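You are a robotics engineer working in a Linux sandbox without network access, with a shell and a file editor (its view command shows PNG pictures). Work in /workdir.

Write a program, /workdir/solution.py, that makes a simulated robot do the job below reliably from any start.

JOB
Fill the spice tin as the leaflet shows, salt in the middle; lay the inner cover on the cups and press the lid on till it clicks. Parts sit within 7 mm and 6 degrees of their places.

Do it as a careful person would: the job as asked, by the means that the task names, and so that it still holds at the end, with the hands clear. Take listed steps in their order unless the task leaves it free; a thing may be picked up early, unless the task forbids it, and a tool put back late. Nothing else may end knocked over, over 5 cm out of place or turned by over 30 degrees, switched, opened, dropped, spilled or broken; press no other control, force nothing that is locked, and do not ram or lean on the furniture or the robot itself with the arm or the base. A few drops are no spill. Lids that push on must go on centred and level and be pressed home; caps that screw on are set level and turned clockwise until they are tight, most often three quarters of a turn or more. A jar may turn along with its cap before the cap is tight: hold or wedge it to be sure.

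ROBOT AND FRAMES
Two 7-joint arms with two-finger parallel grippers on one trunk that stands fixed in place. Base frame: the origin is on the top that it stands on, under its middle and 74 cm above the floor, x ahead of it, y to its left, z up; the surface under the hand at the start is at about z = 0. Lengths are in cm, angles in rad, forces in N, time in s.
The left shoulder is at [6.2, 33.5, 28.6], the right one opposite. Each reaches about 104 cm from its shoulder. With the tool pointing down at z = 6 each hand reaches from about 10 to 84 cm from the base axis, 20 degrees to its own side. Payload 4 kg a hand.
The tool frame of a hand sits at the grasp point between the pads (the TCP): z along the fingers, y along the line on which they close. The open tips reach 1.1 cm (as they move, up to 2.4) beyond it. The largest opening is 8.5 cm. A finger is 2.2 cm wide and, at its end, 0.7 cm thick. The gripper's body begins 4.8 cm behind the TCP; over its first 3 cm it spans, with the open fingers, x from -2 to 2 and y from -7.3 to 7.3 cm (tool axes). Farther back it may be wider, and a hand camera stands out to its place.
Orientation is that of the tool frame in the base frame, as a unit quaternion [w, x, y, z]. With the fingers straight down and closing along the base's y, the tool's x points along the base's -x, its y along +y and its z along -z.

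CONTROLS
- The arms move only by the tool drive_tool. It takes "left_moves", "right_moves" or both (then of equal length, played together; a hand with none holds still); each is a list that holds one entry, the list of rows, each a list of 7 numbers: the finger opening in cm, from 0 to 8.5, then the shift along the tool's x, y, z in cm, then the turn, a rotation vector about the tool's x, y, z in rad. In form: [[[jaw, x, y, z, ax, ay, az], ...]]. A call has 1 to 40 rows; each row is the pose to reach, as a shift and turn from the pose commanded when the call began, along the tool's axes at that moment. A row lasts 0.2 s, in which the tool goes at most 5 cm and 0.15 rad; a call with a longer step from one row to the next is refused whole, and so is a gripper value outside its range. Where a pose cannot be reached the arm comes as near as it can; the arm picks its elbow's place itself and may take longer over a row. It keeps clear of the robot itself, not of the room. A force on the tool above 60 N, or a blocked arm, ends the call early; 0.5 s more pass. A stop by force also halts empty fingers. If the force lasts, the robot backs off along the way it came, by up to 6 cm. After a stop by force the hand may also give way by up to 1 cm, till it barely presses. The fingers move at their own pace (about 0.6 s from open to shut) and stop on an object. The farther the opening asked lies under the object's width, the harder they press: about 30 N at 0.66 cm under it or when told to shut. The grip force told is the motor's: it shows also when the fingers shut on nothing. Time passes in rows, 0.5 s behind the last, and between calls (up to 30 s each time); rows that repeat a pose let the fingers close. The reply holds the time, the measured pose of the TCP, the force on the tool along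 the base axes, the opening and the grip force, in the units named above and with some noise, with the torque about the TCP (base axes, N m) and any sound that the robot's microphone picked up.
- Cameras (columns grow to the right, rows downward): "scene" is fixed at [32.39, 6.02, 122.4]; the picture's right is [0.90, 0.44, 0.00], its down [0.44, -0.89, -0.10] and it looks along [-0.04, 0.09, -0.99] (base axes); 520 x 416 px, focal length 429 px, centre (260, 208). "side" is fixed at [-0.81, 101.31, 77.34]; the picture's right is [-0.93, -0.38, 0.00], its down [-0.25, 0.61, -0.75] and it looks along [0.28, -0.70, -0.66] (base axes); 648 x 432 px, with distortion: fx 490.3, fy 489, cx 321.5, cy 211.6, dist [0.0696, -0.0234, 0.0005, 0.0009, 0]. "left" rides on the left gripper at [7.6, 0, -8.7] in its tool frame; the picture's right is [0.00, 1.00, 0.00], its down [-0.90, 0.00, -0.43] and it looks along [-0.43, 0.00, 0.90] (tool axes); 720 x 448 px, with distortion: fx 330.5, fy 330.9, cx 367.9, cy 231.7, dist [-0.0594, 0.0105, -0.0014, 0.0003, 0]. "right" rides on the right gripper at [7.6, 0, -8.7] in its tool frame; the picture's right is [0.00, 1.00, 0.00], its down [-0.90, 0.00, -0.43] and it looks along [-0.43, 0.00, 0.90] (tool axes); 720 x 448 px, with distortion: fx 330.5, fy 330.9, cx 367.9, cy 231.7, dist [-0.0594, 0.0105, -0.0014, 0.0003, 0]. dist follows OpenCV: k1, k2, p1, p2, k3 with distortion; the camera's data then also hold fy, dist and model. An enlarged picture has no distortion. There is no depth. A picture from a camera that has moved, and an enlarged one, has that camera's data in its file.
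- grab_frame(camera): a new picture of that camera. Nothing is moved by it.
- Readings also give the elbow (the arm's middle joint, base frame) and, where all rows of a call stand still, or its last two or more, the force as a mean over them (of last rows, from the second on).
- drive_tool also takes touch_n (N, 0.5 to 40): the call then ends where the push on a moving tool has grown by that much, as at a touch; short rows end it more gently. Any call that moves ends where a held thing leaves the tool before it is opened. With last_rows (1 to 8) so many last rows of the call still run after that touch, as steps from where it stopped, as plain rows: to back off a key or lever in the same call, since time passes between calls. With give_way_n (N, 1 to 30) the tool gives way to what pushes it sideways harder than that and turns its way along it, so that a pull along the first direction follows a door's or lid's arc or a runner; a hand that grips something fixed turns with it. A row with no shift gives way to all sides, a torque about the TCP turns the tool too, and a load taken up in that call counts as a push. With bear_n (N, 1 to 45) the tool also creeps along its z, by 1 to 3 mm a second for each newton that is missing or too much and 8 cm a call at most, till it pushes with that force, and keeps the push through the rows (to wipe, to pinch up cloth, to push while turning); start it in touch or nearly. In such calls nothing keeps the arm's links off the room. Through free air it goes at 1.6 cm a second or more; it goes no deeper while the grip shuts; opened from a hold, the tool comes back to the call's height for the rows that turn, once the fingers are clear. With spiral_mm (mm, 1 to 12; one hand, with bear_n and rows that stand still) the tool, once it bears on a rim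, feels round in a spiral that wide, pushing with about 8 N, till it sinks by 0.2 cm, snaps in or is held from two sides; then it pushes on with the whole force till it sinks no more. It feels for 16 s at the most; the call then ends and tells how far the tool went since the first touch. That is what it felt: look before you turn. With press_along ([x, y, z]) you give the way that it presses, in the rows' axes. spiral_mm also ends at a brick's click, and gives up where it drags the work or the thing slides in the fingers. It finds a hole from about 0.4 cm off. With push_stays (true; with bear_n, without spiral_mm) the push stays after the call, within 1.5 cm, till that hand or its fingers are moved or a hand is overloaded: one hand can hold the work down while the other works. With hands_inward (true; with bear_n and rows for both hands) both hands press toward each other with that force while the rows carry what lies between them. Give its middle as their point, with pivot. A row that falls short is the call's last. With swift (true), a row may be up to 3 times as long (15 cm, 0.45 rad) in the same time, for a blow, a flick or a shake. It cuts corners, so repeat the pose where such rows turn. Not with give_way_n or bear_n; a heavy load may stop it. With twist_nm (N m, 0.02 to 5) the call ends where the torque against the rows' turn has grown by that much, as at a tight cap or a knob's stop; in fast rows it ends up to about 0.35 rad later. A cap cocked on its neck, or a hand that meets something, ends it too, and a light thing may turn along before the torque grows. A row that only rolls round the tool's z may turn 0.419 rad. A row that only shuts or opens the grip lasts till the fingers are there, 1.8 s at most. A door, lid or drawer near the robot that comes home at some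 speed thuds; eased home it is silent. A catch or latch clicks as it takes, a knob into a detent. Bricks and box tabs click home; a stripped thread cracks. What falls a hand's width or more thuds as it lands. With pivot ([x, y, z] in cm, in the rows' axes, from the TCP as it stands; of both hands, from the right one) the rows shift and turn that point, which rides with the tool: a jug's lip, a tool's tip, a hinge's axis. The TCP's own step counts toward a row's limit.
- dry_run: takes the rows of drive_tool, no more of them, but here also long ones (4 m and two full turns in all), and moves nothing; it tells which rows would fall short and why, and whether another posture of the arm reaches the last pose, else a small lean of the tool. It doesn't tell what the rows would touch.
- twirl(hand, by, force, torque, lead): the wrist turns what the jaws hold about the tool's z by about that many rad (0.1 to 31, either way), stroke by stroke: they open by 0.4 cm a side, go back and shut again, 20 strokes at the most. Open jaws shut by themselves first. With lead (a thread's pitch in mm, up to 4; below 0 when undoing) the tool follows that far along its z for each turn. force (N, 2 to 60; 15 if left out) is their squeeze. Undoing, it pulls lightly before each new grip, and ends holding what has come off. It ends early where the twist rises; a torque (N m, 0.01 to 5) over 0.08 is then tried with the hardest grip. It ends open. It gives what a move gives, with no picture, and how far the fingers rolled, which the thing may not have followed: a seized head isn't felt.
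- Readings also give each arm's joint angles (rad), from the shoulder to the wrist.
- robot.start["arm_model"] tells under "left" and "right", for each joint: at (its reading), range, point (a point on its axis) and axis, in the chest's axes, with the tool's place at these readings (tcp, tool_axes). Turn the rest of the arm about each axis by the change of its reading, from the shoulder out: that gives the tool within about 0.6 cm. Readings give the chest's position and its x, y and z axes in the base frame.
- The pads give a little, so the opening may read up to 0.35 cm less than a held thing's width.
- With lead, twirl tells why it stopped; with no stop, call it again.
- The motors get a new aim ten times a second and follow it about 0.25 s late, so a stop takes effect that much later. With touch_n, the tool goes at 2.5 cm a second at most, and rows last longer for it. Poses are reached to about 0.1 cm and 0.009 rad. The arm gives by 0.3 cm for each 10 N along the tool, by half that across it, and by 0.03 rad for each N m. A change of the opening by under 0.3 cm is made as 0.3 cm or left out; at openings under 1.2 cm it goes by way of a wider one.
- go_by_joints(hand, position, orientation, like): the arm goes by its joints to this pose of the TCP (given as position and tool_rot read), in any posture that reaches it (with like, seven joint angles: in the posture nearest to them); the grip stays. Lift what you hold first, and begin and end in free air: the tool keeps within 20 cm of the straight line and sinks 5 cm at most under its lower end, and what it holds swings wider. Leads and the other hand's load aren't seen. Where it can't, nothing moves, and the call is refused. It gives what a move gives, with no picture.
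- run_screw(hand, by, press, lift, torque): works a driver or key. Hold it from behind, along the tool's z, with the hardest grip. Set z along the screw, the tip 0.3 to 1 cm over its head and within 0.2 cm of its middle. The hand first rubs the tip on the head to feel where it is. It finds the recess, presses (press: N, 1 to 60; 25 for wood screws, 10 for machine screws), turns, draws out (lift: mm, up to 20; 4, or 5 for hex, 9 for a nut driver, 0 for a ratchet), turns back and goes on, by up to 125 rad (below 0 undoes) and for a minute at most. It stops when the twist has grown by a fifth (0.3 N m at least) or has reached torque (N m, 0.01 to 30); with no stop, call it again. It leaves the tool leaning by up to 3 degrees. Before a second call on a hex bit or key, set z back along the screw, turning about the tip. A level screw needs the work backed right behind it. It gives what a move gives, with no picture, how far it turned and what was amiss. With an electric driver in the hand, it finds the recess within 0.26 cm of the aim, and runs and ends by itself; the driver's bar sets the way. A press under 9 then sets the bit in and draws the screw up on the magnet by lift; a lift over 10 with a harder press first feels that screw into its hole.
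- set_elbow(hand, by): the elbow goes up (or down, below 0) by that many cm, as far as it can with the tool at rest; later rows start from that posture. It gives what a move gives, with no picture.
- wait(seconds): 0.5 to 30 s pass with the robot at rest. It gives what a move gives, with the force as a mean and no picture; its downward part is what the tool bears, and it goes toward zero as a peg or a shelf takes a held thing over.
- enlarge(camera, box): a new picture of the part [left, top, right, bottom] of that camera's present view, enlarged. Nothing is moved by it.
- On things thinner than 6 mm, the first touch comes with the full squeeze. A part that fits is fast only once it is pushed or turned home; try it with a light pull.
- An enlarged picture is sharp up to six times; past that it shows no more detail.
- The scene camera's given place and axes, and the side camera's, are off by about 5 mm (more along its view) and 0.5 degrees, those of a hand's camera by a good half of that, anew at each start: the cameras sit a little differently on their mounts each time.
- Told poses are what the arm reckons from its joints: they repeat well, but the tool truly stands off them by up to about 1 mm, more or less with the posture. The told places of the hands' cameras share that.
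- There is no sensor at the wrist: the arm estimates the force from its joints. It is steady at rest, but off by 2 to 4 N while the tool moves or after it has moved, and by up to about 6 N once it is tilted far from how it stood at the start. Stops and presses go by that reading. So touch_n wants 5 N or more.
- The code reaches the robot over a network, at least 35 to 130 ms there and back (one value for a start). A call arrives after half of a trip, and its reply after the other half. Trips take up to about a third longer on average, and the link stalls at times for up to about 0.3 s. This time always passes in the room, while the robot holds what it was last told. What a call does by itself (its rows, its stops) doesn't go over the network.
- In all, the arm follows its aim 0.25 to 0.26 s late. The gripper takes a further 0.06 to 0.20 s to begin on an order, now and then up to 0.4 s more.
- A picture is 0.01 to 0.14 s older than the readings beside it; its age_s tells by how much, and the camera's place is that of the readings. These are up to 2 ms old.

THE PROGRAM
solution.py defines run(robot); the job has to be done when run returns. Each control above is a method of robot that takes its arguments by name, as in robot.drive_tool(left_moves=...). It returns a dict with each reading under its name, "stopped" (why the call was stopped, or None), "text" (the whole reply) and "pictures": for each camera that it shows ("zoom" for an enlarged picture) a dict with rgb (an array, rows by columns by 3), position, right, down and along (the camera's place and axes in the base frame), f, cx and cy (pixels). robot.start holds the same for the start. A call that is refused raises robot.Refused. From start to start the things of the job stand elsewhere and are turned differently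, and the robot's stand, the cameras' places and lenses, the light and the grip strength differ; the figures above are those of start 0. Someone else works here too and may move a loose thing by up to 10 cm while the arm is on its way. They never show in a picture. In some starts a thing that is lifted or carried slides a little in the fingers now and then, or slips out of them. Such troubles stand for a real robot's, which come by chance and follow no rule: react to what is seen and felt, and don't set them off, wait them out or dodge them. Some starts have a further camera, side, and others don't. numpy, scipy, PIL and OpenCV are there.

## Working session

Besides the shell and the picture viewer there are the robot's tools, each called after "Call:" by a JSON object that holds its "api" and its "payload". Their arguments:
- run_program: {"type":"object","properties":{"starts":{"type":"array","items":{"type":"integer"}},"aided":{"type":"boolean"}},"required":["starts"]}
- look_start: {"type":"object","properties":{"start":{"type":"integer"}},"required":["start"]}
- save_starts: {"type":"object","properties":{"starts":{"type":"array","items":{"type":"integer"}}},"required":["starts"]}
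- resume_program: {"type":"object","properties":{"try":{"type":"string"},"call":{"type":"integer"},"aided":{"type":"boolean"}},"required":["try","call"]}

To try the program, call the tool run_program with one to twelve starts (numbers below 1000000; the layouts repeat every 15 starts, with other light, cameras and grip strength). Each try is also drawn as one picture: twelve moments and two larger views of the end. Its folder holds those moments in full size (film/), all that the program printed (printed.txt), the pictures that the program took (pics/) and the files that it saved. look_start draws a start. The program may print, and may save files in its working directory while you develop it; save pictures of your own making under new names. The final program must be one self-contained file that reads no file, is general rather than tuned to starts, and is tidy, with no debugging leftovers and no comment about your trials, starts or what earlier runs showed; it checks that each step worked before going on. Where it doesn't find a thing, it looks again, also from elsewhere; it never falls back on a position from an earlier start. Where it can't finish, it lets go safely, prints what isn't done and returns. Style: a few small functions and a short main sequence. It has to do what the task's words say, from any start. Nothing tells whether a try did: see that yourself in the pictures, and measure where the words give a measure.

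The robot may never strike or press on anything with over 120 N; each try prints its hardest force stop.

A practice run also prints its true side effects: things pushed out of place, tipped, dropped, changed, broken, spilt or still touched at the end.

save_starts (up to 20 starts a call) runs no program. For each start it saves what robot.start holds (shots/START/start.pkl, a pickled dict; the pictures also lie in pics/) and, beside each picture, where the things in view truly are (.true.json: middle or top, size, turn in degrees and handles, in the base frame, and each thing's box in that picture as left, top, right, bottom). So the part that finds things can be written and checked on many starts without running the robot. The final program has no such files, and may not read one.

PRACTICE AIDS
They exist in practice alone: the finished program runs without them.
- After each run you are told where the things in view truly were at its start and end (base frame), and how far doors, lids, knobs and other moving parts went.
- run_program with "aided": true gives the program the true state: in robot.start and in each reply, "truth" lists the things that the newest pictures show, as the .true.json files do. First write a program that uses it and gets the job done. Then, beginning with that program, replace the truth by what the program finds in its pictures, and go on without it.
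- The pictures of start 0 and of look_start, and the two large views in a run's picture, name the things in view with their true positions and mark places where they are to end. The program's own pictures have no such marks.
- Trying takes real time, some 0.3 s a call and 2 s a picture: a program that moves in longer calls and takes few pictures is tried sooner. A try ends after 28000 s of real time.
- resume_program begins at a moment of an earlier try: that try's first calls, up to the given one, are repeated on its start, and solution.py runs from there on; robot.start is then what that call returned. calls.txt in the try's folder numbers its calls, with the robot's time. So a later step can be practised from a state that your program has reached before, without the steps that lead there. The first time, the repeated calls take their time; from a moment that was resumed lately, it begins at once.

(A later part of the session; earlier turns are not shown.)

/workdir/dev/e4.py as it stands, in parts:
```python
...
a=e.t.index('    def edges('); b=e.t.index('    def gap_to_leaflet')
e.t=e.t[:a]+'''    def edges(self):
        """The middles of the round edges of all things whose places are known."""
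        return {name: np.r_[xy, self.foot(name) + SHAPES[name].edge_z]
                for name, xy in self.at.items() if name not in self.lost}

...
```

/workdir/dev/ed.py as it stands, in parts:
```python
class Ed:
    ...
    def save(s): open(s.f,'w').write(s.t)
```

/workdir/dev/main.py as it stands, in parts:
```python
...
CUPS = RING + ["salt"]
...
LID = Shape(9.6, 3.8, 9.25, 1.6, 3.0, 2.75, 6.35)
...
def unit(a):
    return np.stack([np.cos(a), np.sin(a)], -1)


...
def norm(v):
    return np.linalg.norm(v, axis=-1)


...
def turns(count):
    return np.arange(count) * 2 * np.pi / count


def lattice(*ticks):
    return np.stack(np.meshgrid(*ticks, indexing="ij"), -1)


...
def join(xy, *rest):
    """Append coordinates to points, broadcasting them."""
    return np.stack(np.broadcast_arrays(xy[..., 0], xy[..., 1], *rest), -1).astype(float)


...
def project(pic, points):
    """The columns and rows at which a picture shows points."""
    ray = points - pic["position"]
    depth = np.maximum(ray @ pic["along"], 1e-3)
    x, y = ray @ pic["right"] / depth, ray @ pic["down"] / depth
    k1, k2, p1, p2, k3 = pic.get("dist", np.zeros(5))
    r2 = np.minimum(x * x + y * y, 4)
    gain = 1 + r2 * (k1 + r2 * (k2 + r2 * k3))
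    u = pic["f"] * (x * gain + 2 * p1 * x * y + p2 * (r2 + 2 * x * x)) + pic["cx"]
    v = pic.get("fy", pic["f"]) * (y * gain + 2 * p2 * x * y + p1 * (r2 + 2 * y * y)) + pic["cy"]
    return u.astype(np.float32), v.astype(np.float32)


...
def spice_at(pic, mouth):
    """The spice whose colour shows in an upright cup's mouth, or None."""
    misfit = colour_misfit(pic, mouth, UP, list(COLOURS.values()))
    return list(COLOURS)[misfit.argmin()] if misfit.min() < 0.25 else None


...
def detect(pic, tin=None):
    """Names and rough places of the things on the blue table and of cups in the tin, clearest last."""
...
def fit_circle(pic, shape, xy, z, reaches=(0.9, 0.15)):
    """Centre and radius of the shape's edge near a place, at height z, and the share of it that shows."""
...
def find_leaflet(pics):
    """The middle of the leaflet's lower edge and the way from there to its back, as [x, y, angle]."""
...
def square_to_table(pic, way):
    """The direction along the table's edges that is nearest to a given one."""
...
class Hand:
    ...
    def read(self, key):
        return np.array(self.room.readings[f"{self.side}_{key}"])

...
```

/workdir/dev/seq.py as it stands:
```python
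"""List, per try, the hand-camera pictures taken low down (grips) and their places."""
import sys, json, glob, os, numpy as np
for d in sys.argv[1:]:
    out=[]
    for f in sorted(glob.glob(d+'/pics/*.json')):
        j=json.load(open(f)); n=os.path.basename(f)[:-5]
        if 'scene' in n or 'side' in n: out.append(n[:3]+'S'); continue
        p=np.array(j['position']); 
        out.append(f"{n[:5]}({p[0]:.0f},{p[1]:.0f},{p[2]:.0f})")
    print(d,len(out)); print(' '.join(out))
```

View /workdir/dev/m1.png

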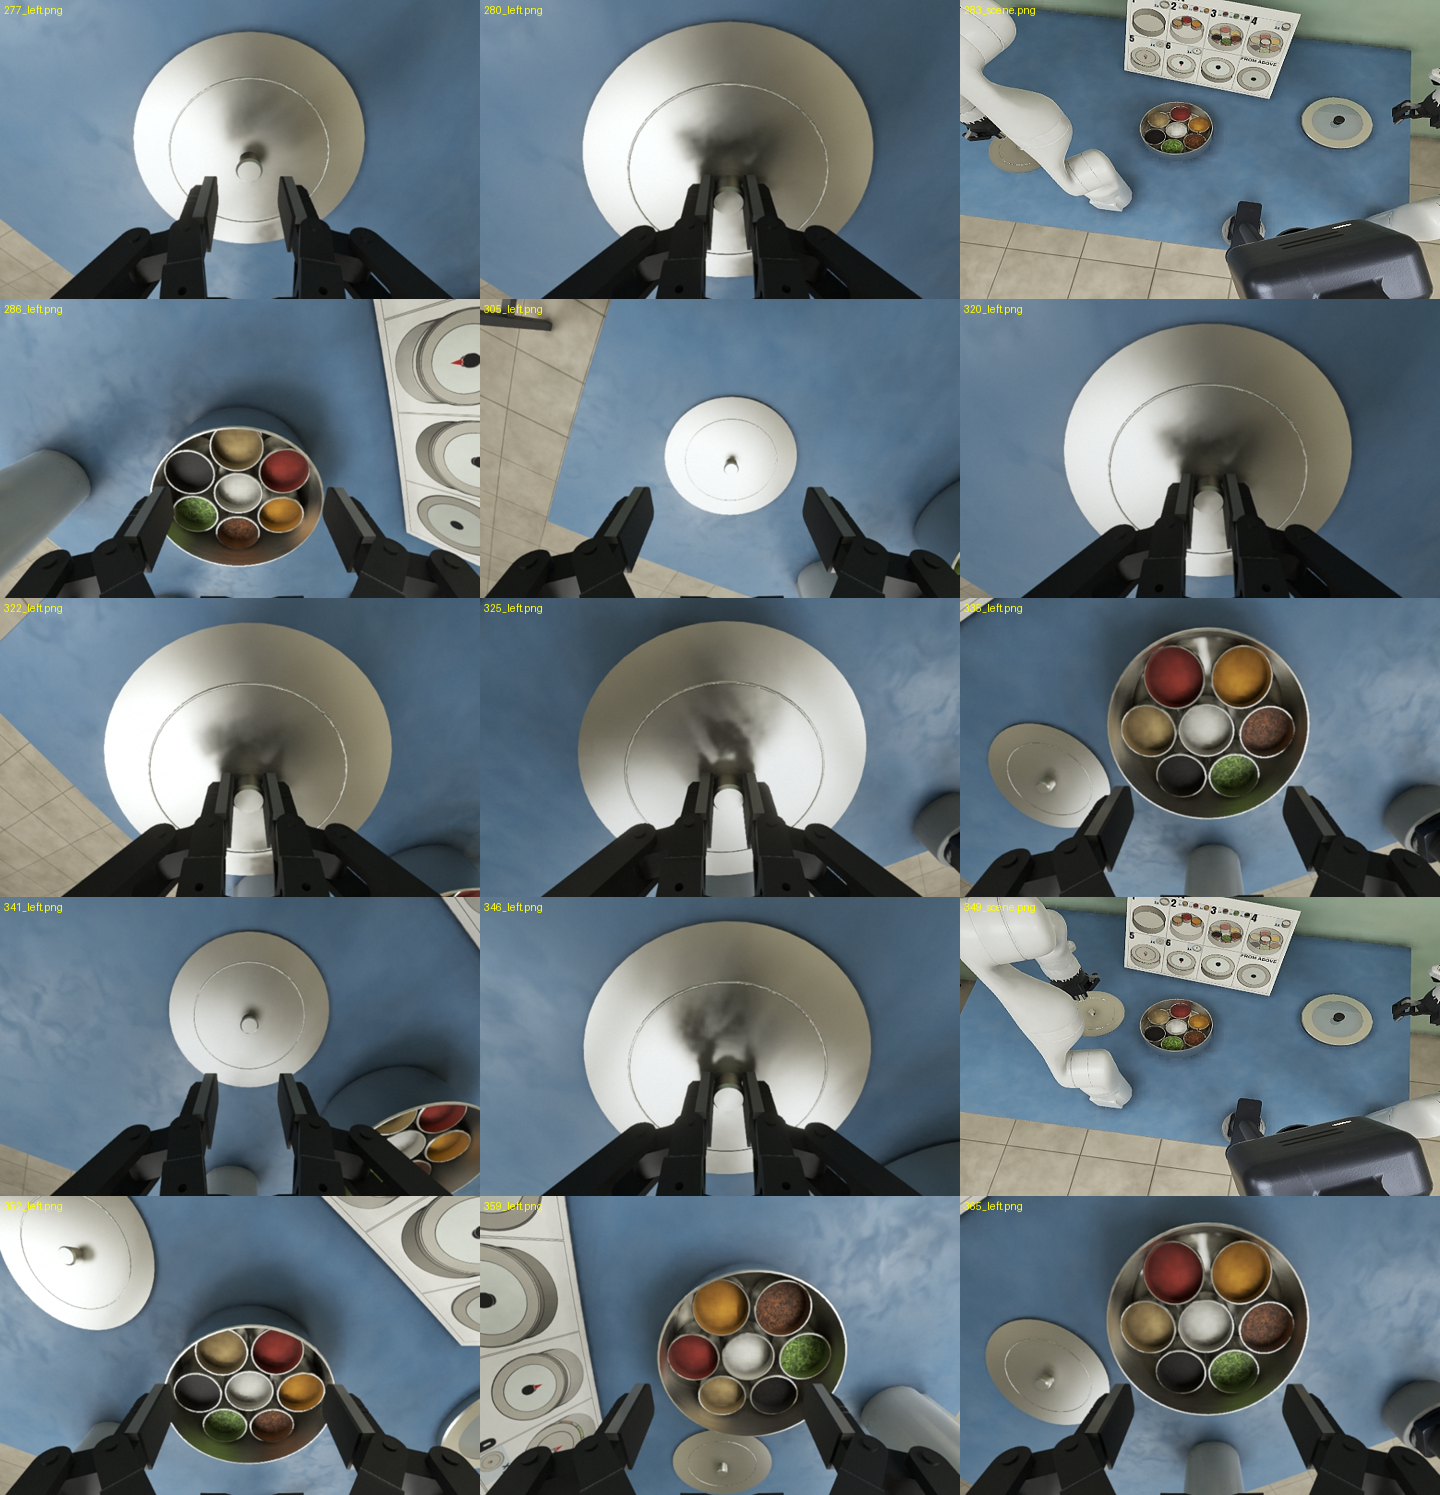

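```bash
cd /workdir; cat > dev/tinmark.py <<'E'
import sys, json, glob, numpy as np, cv2
sys.path.insert(0,'/workdir/dev')
from main import *
from PIL import Image
def load(f):
    j=json.load(open(f[:-4]+'.json')); p={k:(np.array(v) if isinstance(v,list) else v) for k,v in j.items()}
    p['rgb']=np.array(Image.open(f).convert('RGB')); return p
d=sys.argv[1]; tin=np.array(list(map(float,sys.argv[2:4])))
fs=[f for f in sorted(glob.glob(d+'/pics/*.png')) if 12<int(f.split('/')[-1][:3])<40 and 'scene' not in f][:6]
rows=[]
g=lattice(np.arange(10,-10,-0.05),np.arange(10,-10,-0.05))
tops=[]
for f in fs:
    p=load(f)
    u,v=project(p,join(tin+g,0.35)); tops.append(cv2.remap(p['rgb'],u,v,cv2.INTER_CUBIC))
m=np.vstack([np.hstack(tops[:3]),np.hstack(tops[3:6])])
Image.fromarray(m).save('/workdir/dev/m1.png')
E
python3 dev/tinmark.py runs/031_start1007 30.9 19.6; cat shots/107/*/000_scene.true.json 2>/dev/null | head -c 600; ls shots | head -50 | tr '\n' ' '
```

```text
{"time_s": 0.0, "things": [{"name": "spice tin", "centre": [30.9, 19.6, 3.7], "size": [18.3, 18.3, 7.4], "yaw": -97.0, "tilt": 0, "foot_top_z": [0.0, 7.4], "box": [220, 141, 300, 223]}, {"name": "salt cup", "centre": [14.9, 45.2, 2.3], "size": [5.7, 5.7, 4.5], "yaw": -92.0, "tilt": 0, "foot_top_z": [0.0, 4.5], "box": [140, 221, 149, 226]}, {"name": "turmeric cup", "centre": [12.8, 11.3, 2.3], "size": [5.7, 5.7, 4.5], "yaw": -114.0, "tilt": 0, "foot_top_z": [0.0, 4.5], "box": [274, 247, 300, 276]}, {"name": "chilli cup", "centre": [34.4, 35.1, 2.3], "size": [5.7, 5.7, 4.5], "yaw": -100.0, "tilt0 1 10 105 106 107 108 109 11 110 111 112 113 114 115 116 117 118 119 12 125 13 14 140 155 170 185 2 3 4 5 6 7 8 9 
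```

View /workdir/dev/m1.png

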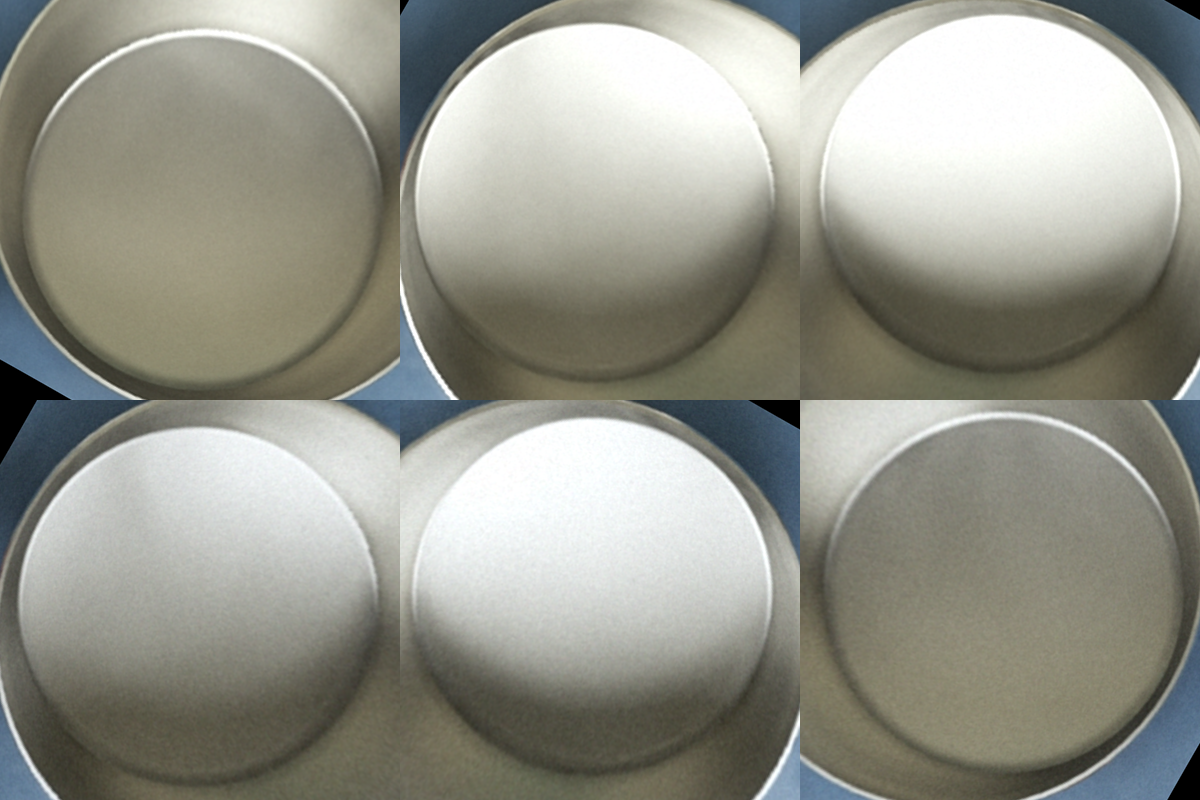

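```bash
cd /workdir; cat > dev/yaws.py <<'E'
import sys, json, glob, pickle, numpy as np
sys.path.insert(0,'/workdir/dev')
from main import *
rows=[]
for s in range(15):
    st=pickle.load(open(f'shots/{s}/start.pkl','rb'))
    T={}
    for f in glob.glob(f'shots/{s}/*/*.true.json'):
        for t in json.load(open(f))['things']: T[t['name']]=t
    pics=[st['pictures'][c] for c in ('scene','right','left')]
    lf=find_leaflet(pics); back=square_to_table(pics[0],lf[2])
    rows.append((s,T['spice tin']['yaw']+90,T['leaflet']['yaw']+90,np.degrees(lf[2]),np.degrees(back)))
    print('%2d tin %6.1f leaflet %6.1f seen %6.1f table %6.1f | tin-table %5.1f leaflet-table %5.1f'%(*rows[-1],rows[-1][1]-rows[-1][4],rows[-1][3]-rows[-1][4]))
R=np.array(rows); a=R[:,1]-R[:,4]; b=R[:,3]-R[:,4]
print('corr',np.corrcoef(a,b)[0,1],'slope',(a@b)/(b@b))
for w in (0,.2,.3,.4,.5): print(w,'vs tin',np.round(np.sort(np.abs(a-w*b))[-5:],1),'vs table',np.round(np.abs(w*b).max(),1),'vs leaflet',np.round(np.sort(np.abs((1-w)*b))[-5:],1))
E
python3 dev/yaws.py
```

```text
 0 tin   -4.0 leaflet   -3.0 seen   -2.6 table   -0.4 | tin-table  -3.6 leaflet-table  -2.3
 1 tin    2.0 leaflet  -11.0 seen  -10.9 table   -0.1 | tin-table   2.1 leaflet-table -10.8
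 2 tin   -7.0 leaflet   -7.0 seen   -6.6 table    0.6 | tin-table  -7.6 leaflet-table  -7.3
 3 tin    7.0 leaflet    9.0 seen    9.3 table    0.0 | tin-table   7.0 leaflet-table   9.2
 4 tin    1.0 leaflet    8.0 seen    7.7 table    1.4 | tin-table  -0.4 leaflet-table   6.2
 5 tin  -47.0 leaflet  -49.0 seen  -48.9 table  -46.2 | tin-table  -0.8 leaflet-table  -2.8
 6 tin   -2.0 leaflet   -1.0 seen   -0.1 table   -0.4 | tin-table  -1.6 leaflet-table   0.3
 7 tin   -2.0 leaflet   -5.0 seen   -4.1 table   -0.4 | tin-table  -1.6 leaflet-table  -3.7
 8 tin   -1.0 leaflet   -2.0 seen   -2.3 table   -0.0 | tin-table  -1.0 leaflet-table  -2.3
 9 tin   -2.0 leaflet   12.0 seen   11.3 table    0.1 | tin-table  -2.1 leaflet-table  11.2
10 tin    3.0 leaflet   -1.0 seen   -0.9 table   -0.7 | tin-table   3.7 leaflet-table  -0.3
11 tin    3.0 leaflet    0.0 seen    0.3 table    0.1 | tin-table   2.9 leaflet-table   0.3
12 tin    2.0 leaflet   12.0 seen   11.7 table    0.9 | tin-table   1.1 leaflet-table  10.8
13 tin   -1.0 leaflet   -7.0 seen   -5.7 table    0.0 | tin-table  -1.0 leaflet-table  -5.8
14 tin   -1.0 leaflet   -1.0 seen   -1.1 table    0.1 | tin-table  -1.1 leaflet-table  -1.3
corr 0.34724023006895344 slope 0.17803430430873285
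0 vs tin [2.9 3.6 3.7 7.  7.6] vs table 0.0 vs leaflet [ 7.3  9.2 10.8 10.8 11.2]
0.2 vs tin [3.7 4.3 4.3 5.1 6.2] vs table 2.2 vs leaflet [5.8 7.4 8.6 8.6 9. ]
0.3 vs tin [3.7 4.2 5.4 5.4 5.5] vs table 3.4 vs leaflet [5.1 6.5 7.5 7.5 7.9]
0.4 vs tin [3.3 3.8 4.7 6.4 6.6] vs table 4.5 vs leaflet [4.4 5.6 6.4 6.5 6.7]
0.5 vs tin [3.8 4.  4.3 7.5 7.7] vs table 5.6 vs leaflet [3.6 4.6 5.4 5.4 5.6]
```

```bash
cd /workdir; cat > dev/audit.py <<'E'
"""Per try: searches (scene pictures after the survey), and a sheet of the last look at the open tin."""
import sys, json, glob, os, numpy as np
sys.path.insert(0,'/workdir/dev')
from main import *
from PIL import Image, ImageDraw
def load(f):
    j=json.load(open(f[:-4]+'.json')); p={k:(np.array(v) if isinstance(v,list) else v) for k,v in j.items()}
    p['rgb']=np.array(Image.open(f).convert('RGB')); return p
tiles=[]
for d in sys.argv[1:]:
    fs=[f for f in sorted(glob.glob(d+'/pics/*.png')) if not f.split('/')[-1].startswith('000')]
    scenes=[f.split('/')[-1][:3] for f in fs if 'scene' in f][1:]
    hand=[f for f in fs if 'scene' not in f]
    P=[(f,json.load(open(f[:-4]+'.json'))) for f in hand]
    z=np.array([j['position'][2] for f,j in P])
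    grips=[f.split('/')[-1][:3] for i,(f,j) in enumerate(P) if 0<i<len(P)-1 and z[i]<15.5 and z[i]<z[i-1] and z[i]<z[i+1]]
    last=load(hand[-1]); r=last['position']; 
    tin=[xy for n,xy in detect(last) if n=='lid']; tin=tin[-1] if tin else r[:2]
    best=None
    for f in hand[::-1]:
        p=load(f)
        if abs(p['position'][2]-25.7)<1 and norm(p['position'][:2]-tin)<10:
            if sum(n in CUPS and norm(xy-tin)<7.5 for n,xy in detect(p,tin))>=6: best=p,f; break
    print(d[-4:], 'grips',len(grips),'searches at',scenes, 'printed', repr(open(d+'/printed.txt').read()))
    if best:
        g=lattice(np.arange(11,-11,-0.08),np.arange(11,-11,-0.08))
        im=Image.fromarray(cv2.remap(best[0]['rgb'],*project(best[0],join(tin+g,4.9)),cv2.INTER_CUBIC))
        ImageDraw.Draw(im).text((3,3),d[-4:]+' '+best[1].split('/')[-1][:3],fill=(255,255,0)); tiles.append(im)
s=tiles[0].size[0]; m=Image.new('RGB',(4*s,s*((len(tiles)+3)//4)))
for i,t in enumerate(tiles): m.paste(t,(s*(i%4),s*(i//4)))
m.save('/workdir/dev/m1.png')
E
python3 dev/audit.py runs/031_start10*
```

```text
1000 grips 12 searches at ['098'] printed ''
1001 grips 11 searches at [] printed ''
1002 grips 12 searches at ['012'] printed ''
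1003 grips 15 searches at ['283', '302', '349'] printed ''
1004 grips 13 searches at ['232'] printed ''
1005 grips 12 searches at ['318'] printed ''
1006 grips 13 searches at [] printed ''
1007 grips 12 searches at [] printed ''
1008 grips 11 searches at [] printed ''
1009 grips 13 searches at ['223'] printed ''
1010 grips 12 searches at [] printed ''
1011 grips 13 searches at ['110', '150'] printed ''Traceback (most recent call last):
  File "/workdir/dev/audit.py", line 29, in <module>
    s=tiles[0].size[0]; m=Image.new('RGB',(4*s,s*((len(tiles)+3)//4)))
      ~~~~~^^^
IndexError: list index out of range
```

View /workdir/dev/m1.png

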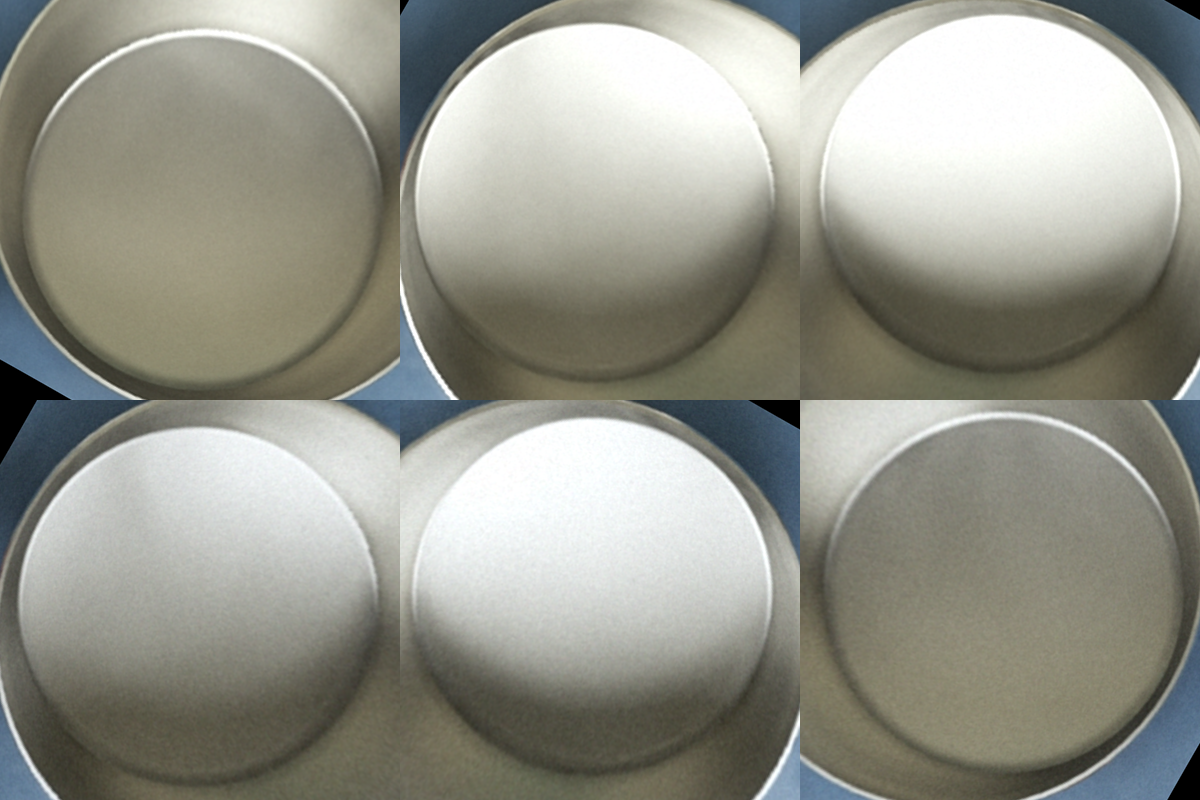

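```bash
cd /workdir; python3 - <<'E'
s=open('dev/audit.py').read()
s=s.replace("tin=[xy for n,xy in detect(last) if n=='lid']; tin=tin[-1] if tin else r[:2]","tin=(r+7.6*(0.9*last['down']+0.43*last['along']))[:2]")
open('dev/audit.py','w').write(s)
E
python3 dev/audit.py runs/031_start10* | tail -1
```

```text
1011 grips 13 searches at ['110', '150'] printed ''
```

View /workdir/dev/m1.png

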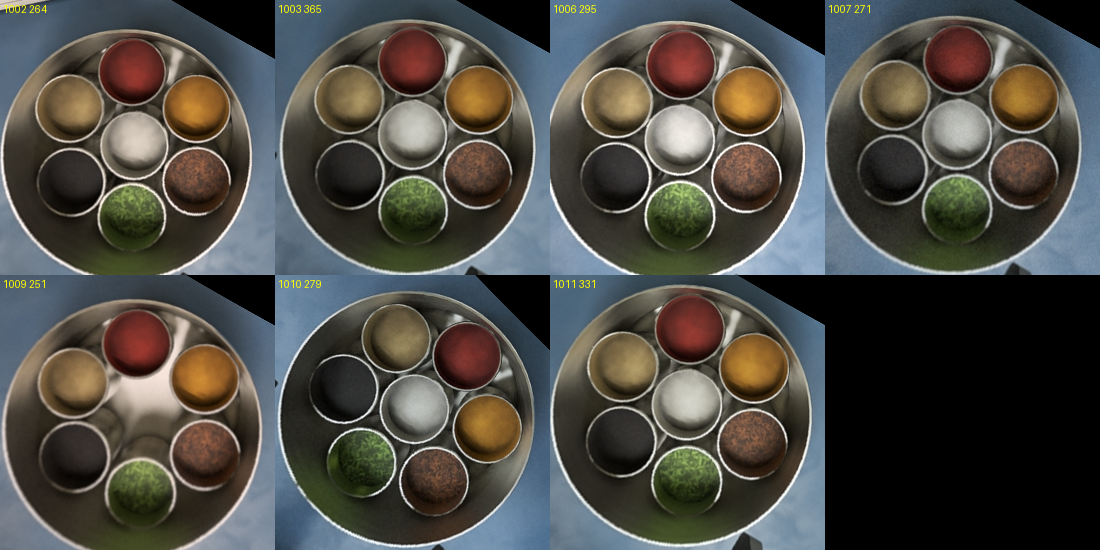

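```bash
cd /workdir; python3 - <<'E'
s=open('dev/audit.py').read()
s=s.replace("if sum(n in CUPS and norm(xy-tin)<7.5 for n,xy in detect(p,tin))>=6: best=p,f; break","if any(spice_at(p,join(tin+6*unit(a),4.9))=='chilli' for a in turns(24)): best=p,f; break")
open('dev/audit.py','w').write(s)
E
python3 dev/audit.py runs/031_start10* | tail -1
```

```text
1011 grips 13 searches at ['110', '150'] printed ''
```

View /workdir/dev/m1.png

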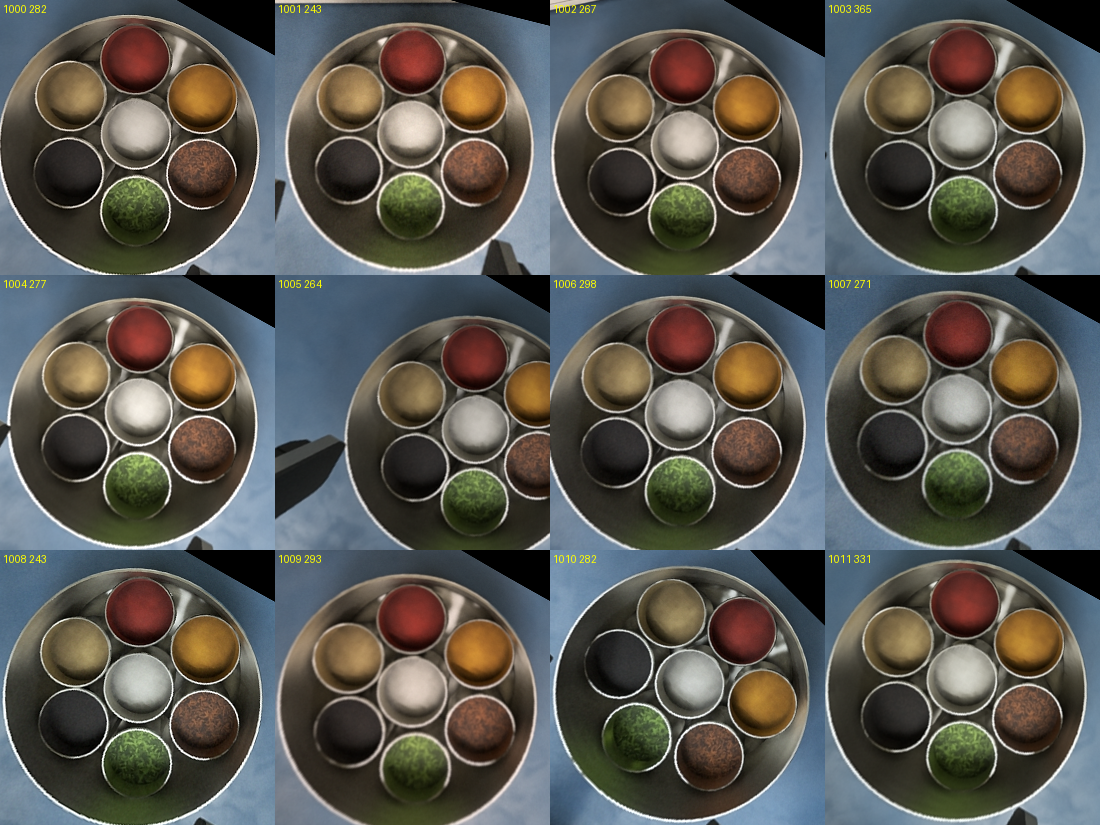

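```bash
cd /workdir; cat > dev/around.py <<'E'
"""Rows of pictures round given moments: dir:n ..."""
import sys,glob
from PIL import Image, ImageDraw
rows=[]
for a in sys.argv[1:]:
    d,n=a.split(':'); fs=sorted(glob.glob(glob.glob(f'/workdir/runs/*_start{d}')[-1]+'/pics/*.png')); i=[k for k,f in enumerate(fs) if f.split('/')[-1][:3]==n][0]
    rows.append([(d,f) for f in fs[i-2:i+2]])
w,h=360,224
m=Image.new('RGB',(w*4,h*len(rows)))
for r,row in enumerate(rows):
    for c,(d,f) in enumerate(row):
        im=Image.open(f).convert('RGB').resize((w,h)); ImageDraw.Draw(im).text((4,4),d+' '+f.split('/')[-1],fill=(255,255,0)); m.paste(im,(w*c,h*r))
m.save('/workdir/dev/m1.png')
E
python3 dev/around.py 1000:098 1004:232 1005:318 1009:223 1011:110 1011:150; python3 dev/seq.py runs/031_start1005 | tr ' ' '\n' | tail -14 | tr '\n' ' '
```

```text
270_l(39,67,15) 273_l(39,67,11) 275_l(39,67,23) 278_l(34,17,23) 288_l(34,17,26) 293_r(30,28,26) 296_r(42,-20,23) 299_r(42,-21,17) 302_r(42,-21,13) 304_r(42,-21,23) 307_r(30,28,23) 317_r(30,28,26) 318S 321_r(31,33,26) 
```

View /workdir/dev/m1.png

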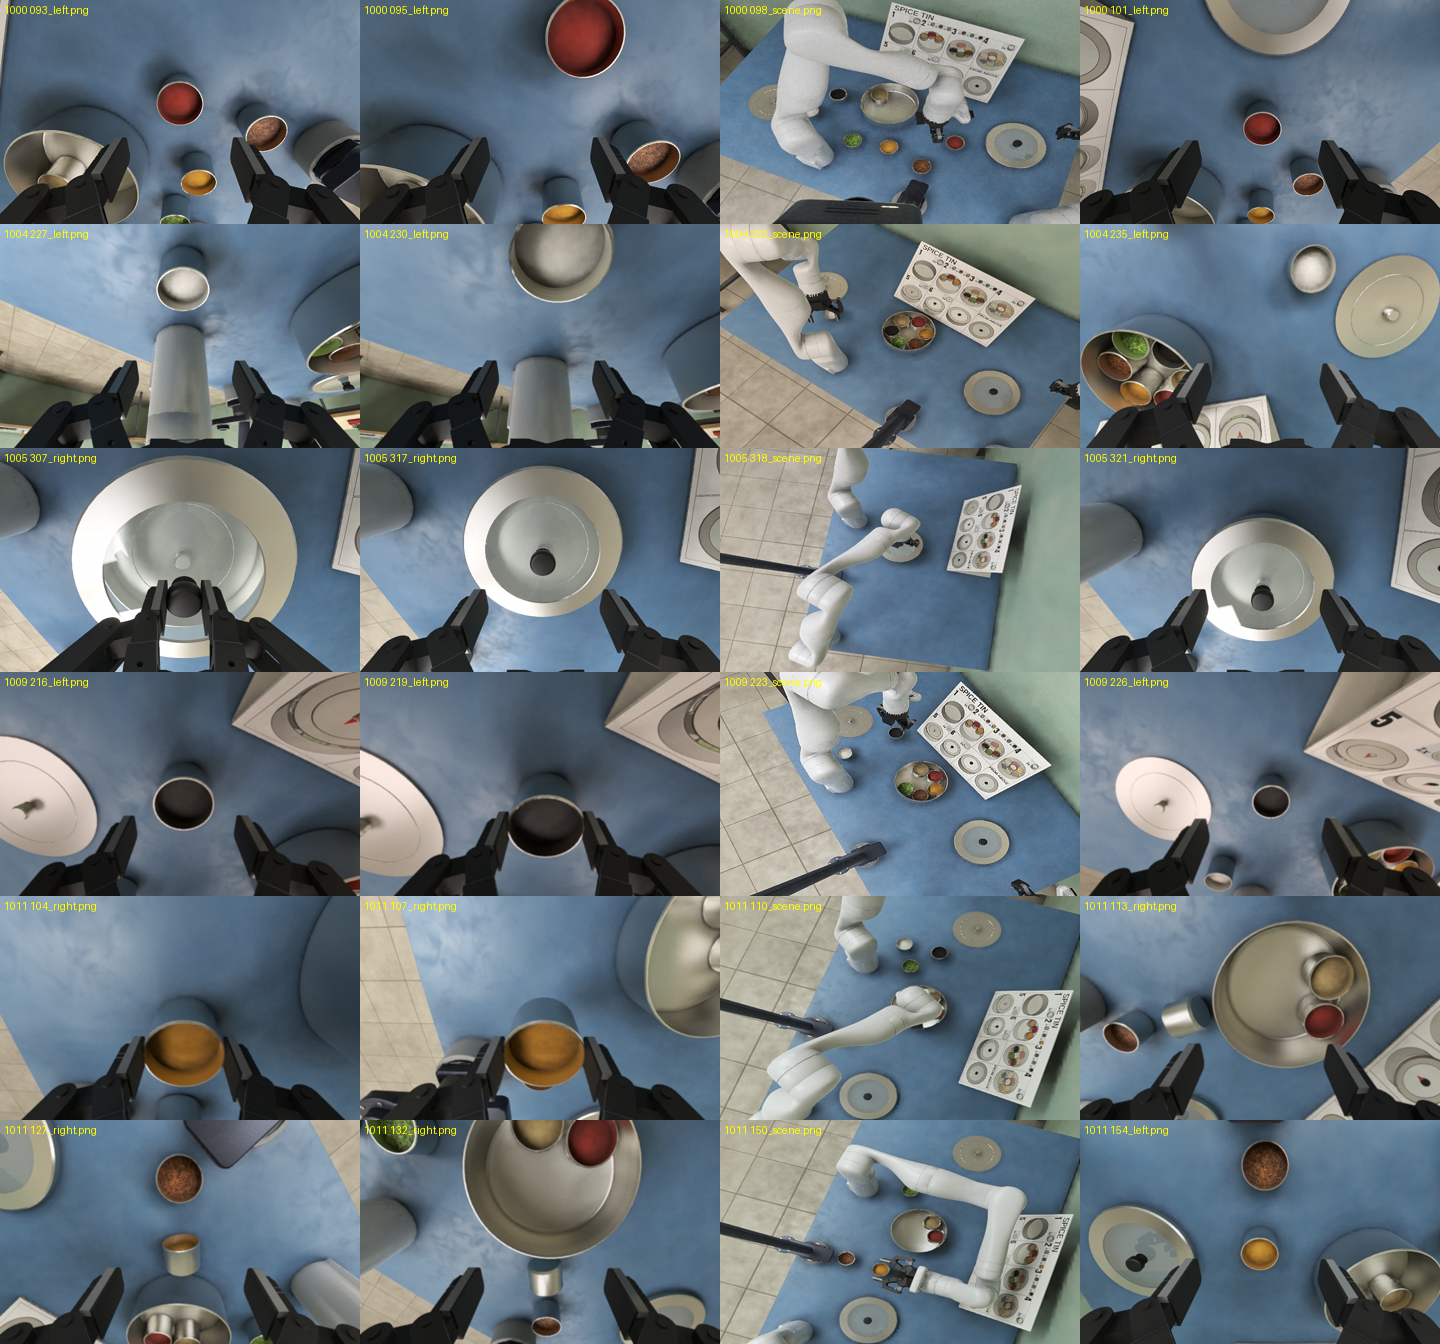

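```bash
cd /workdir; cat > dev/lidchk.py <<'E'
import sys, json, glob, numpy as np
sys.path.insert(0,'/workdir/dev')
from main import *
from PIL import Image
def load(f):
    j=json.load(open(f[:-4]+'.json')); p={k:(np.array(v) if isinstance(v,list) else v) for k,v in j.items()}
    p['rgb']=np.array(Image.open(f).convert('RGB')); return p
for d in sys.argv[1:]:
    hand=[f for f in sorted(glob.glob(d+'/pics/*.png')) if 'scene' not in f]
    for f in hand[-2:]:
        p=load(f)
        if p['position'][2]<25: continue
        tin=(p['position']+7.6*(0.9*p['down']+0.43*p['along']))[:2]
        if f.endswith('321_right.png') and '1005' in f: tin=np.array([27.8,20.7])
        c,r,s=fit_circle(p,LID,tin,LID.seat_z+LID.edge_z)
        print(d[-4:],f[-13:],np.round(c-tin,2),round(r,2),round(s,2))
E
python3 dev/lidchk.py runs/031_start10*
```

```text
1000 335_right.png [-0.15  0.13] 9.31 0.64
1001 296_right.png [-0.05  0.06] 9.19 0.69
1002 357_right.png [0.01 0.54] 9.39 0.65
1003 417_right.png [-0.14  0.33] 9.34 0.64
1004 /327_left.png [ 0.19 -0.11] 8.99 0.63
1005 317_right.png [-0.11  0.13] 9.17 0.48
1005 321_right.png [-0.05  0.22] 9.27 0.58
1006 /347_left.png [-0.17  0.4 ] 9.3 0.84
1007 324_right.png [0.12 0.51] 9.3 0.55
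1008 296_right.png [-0.29  0.03] 9.19 0.61
1009 345_right.png [ 0.12 -0.01] 9.39 0.59
1010 /365_left.png [ 0.28 -0.23] 9.13 0.89
1011 386_right.png [-0.06 -0.18] 9.72 0.5
```

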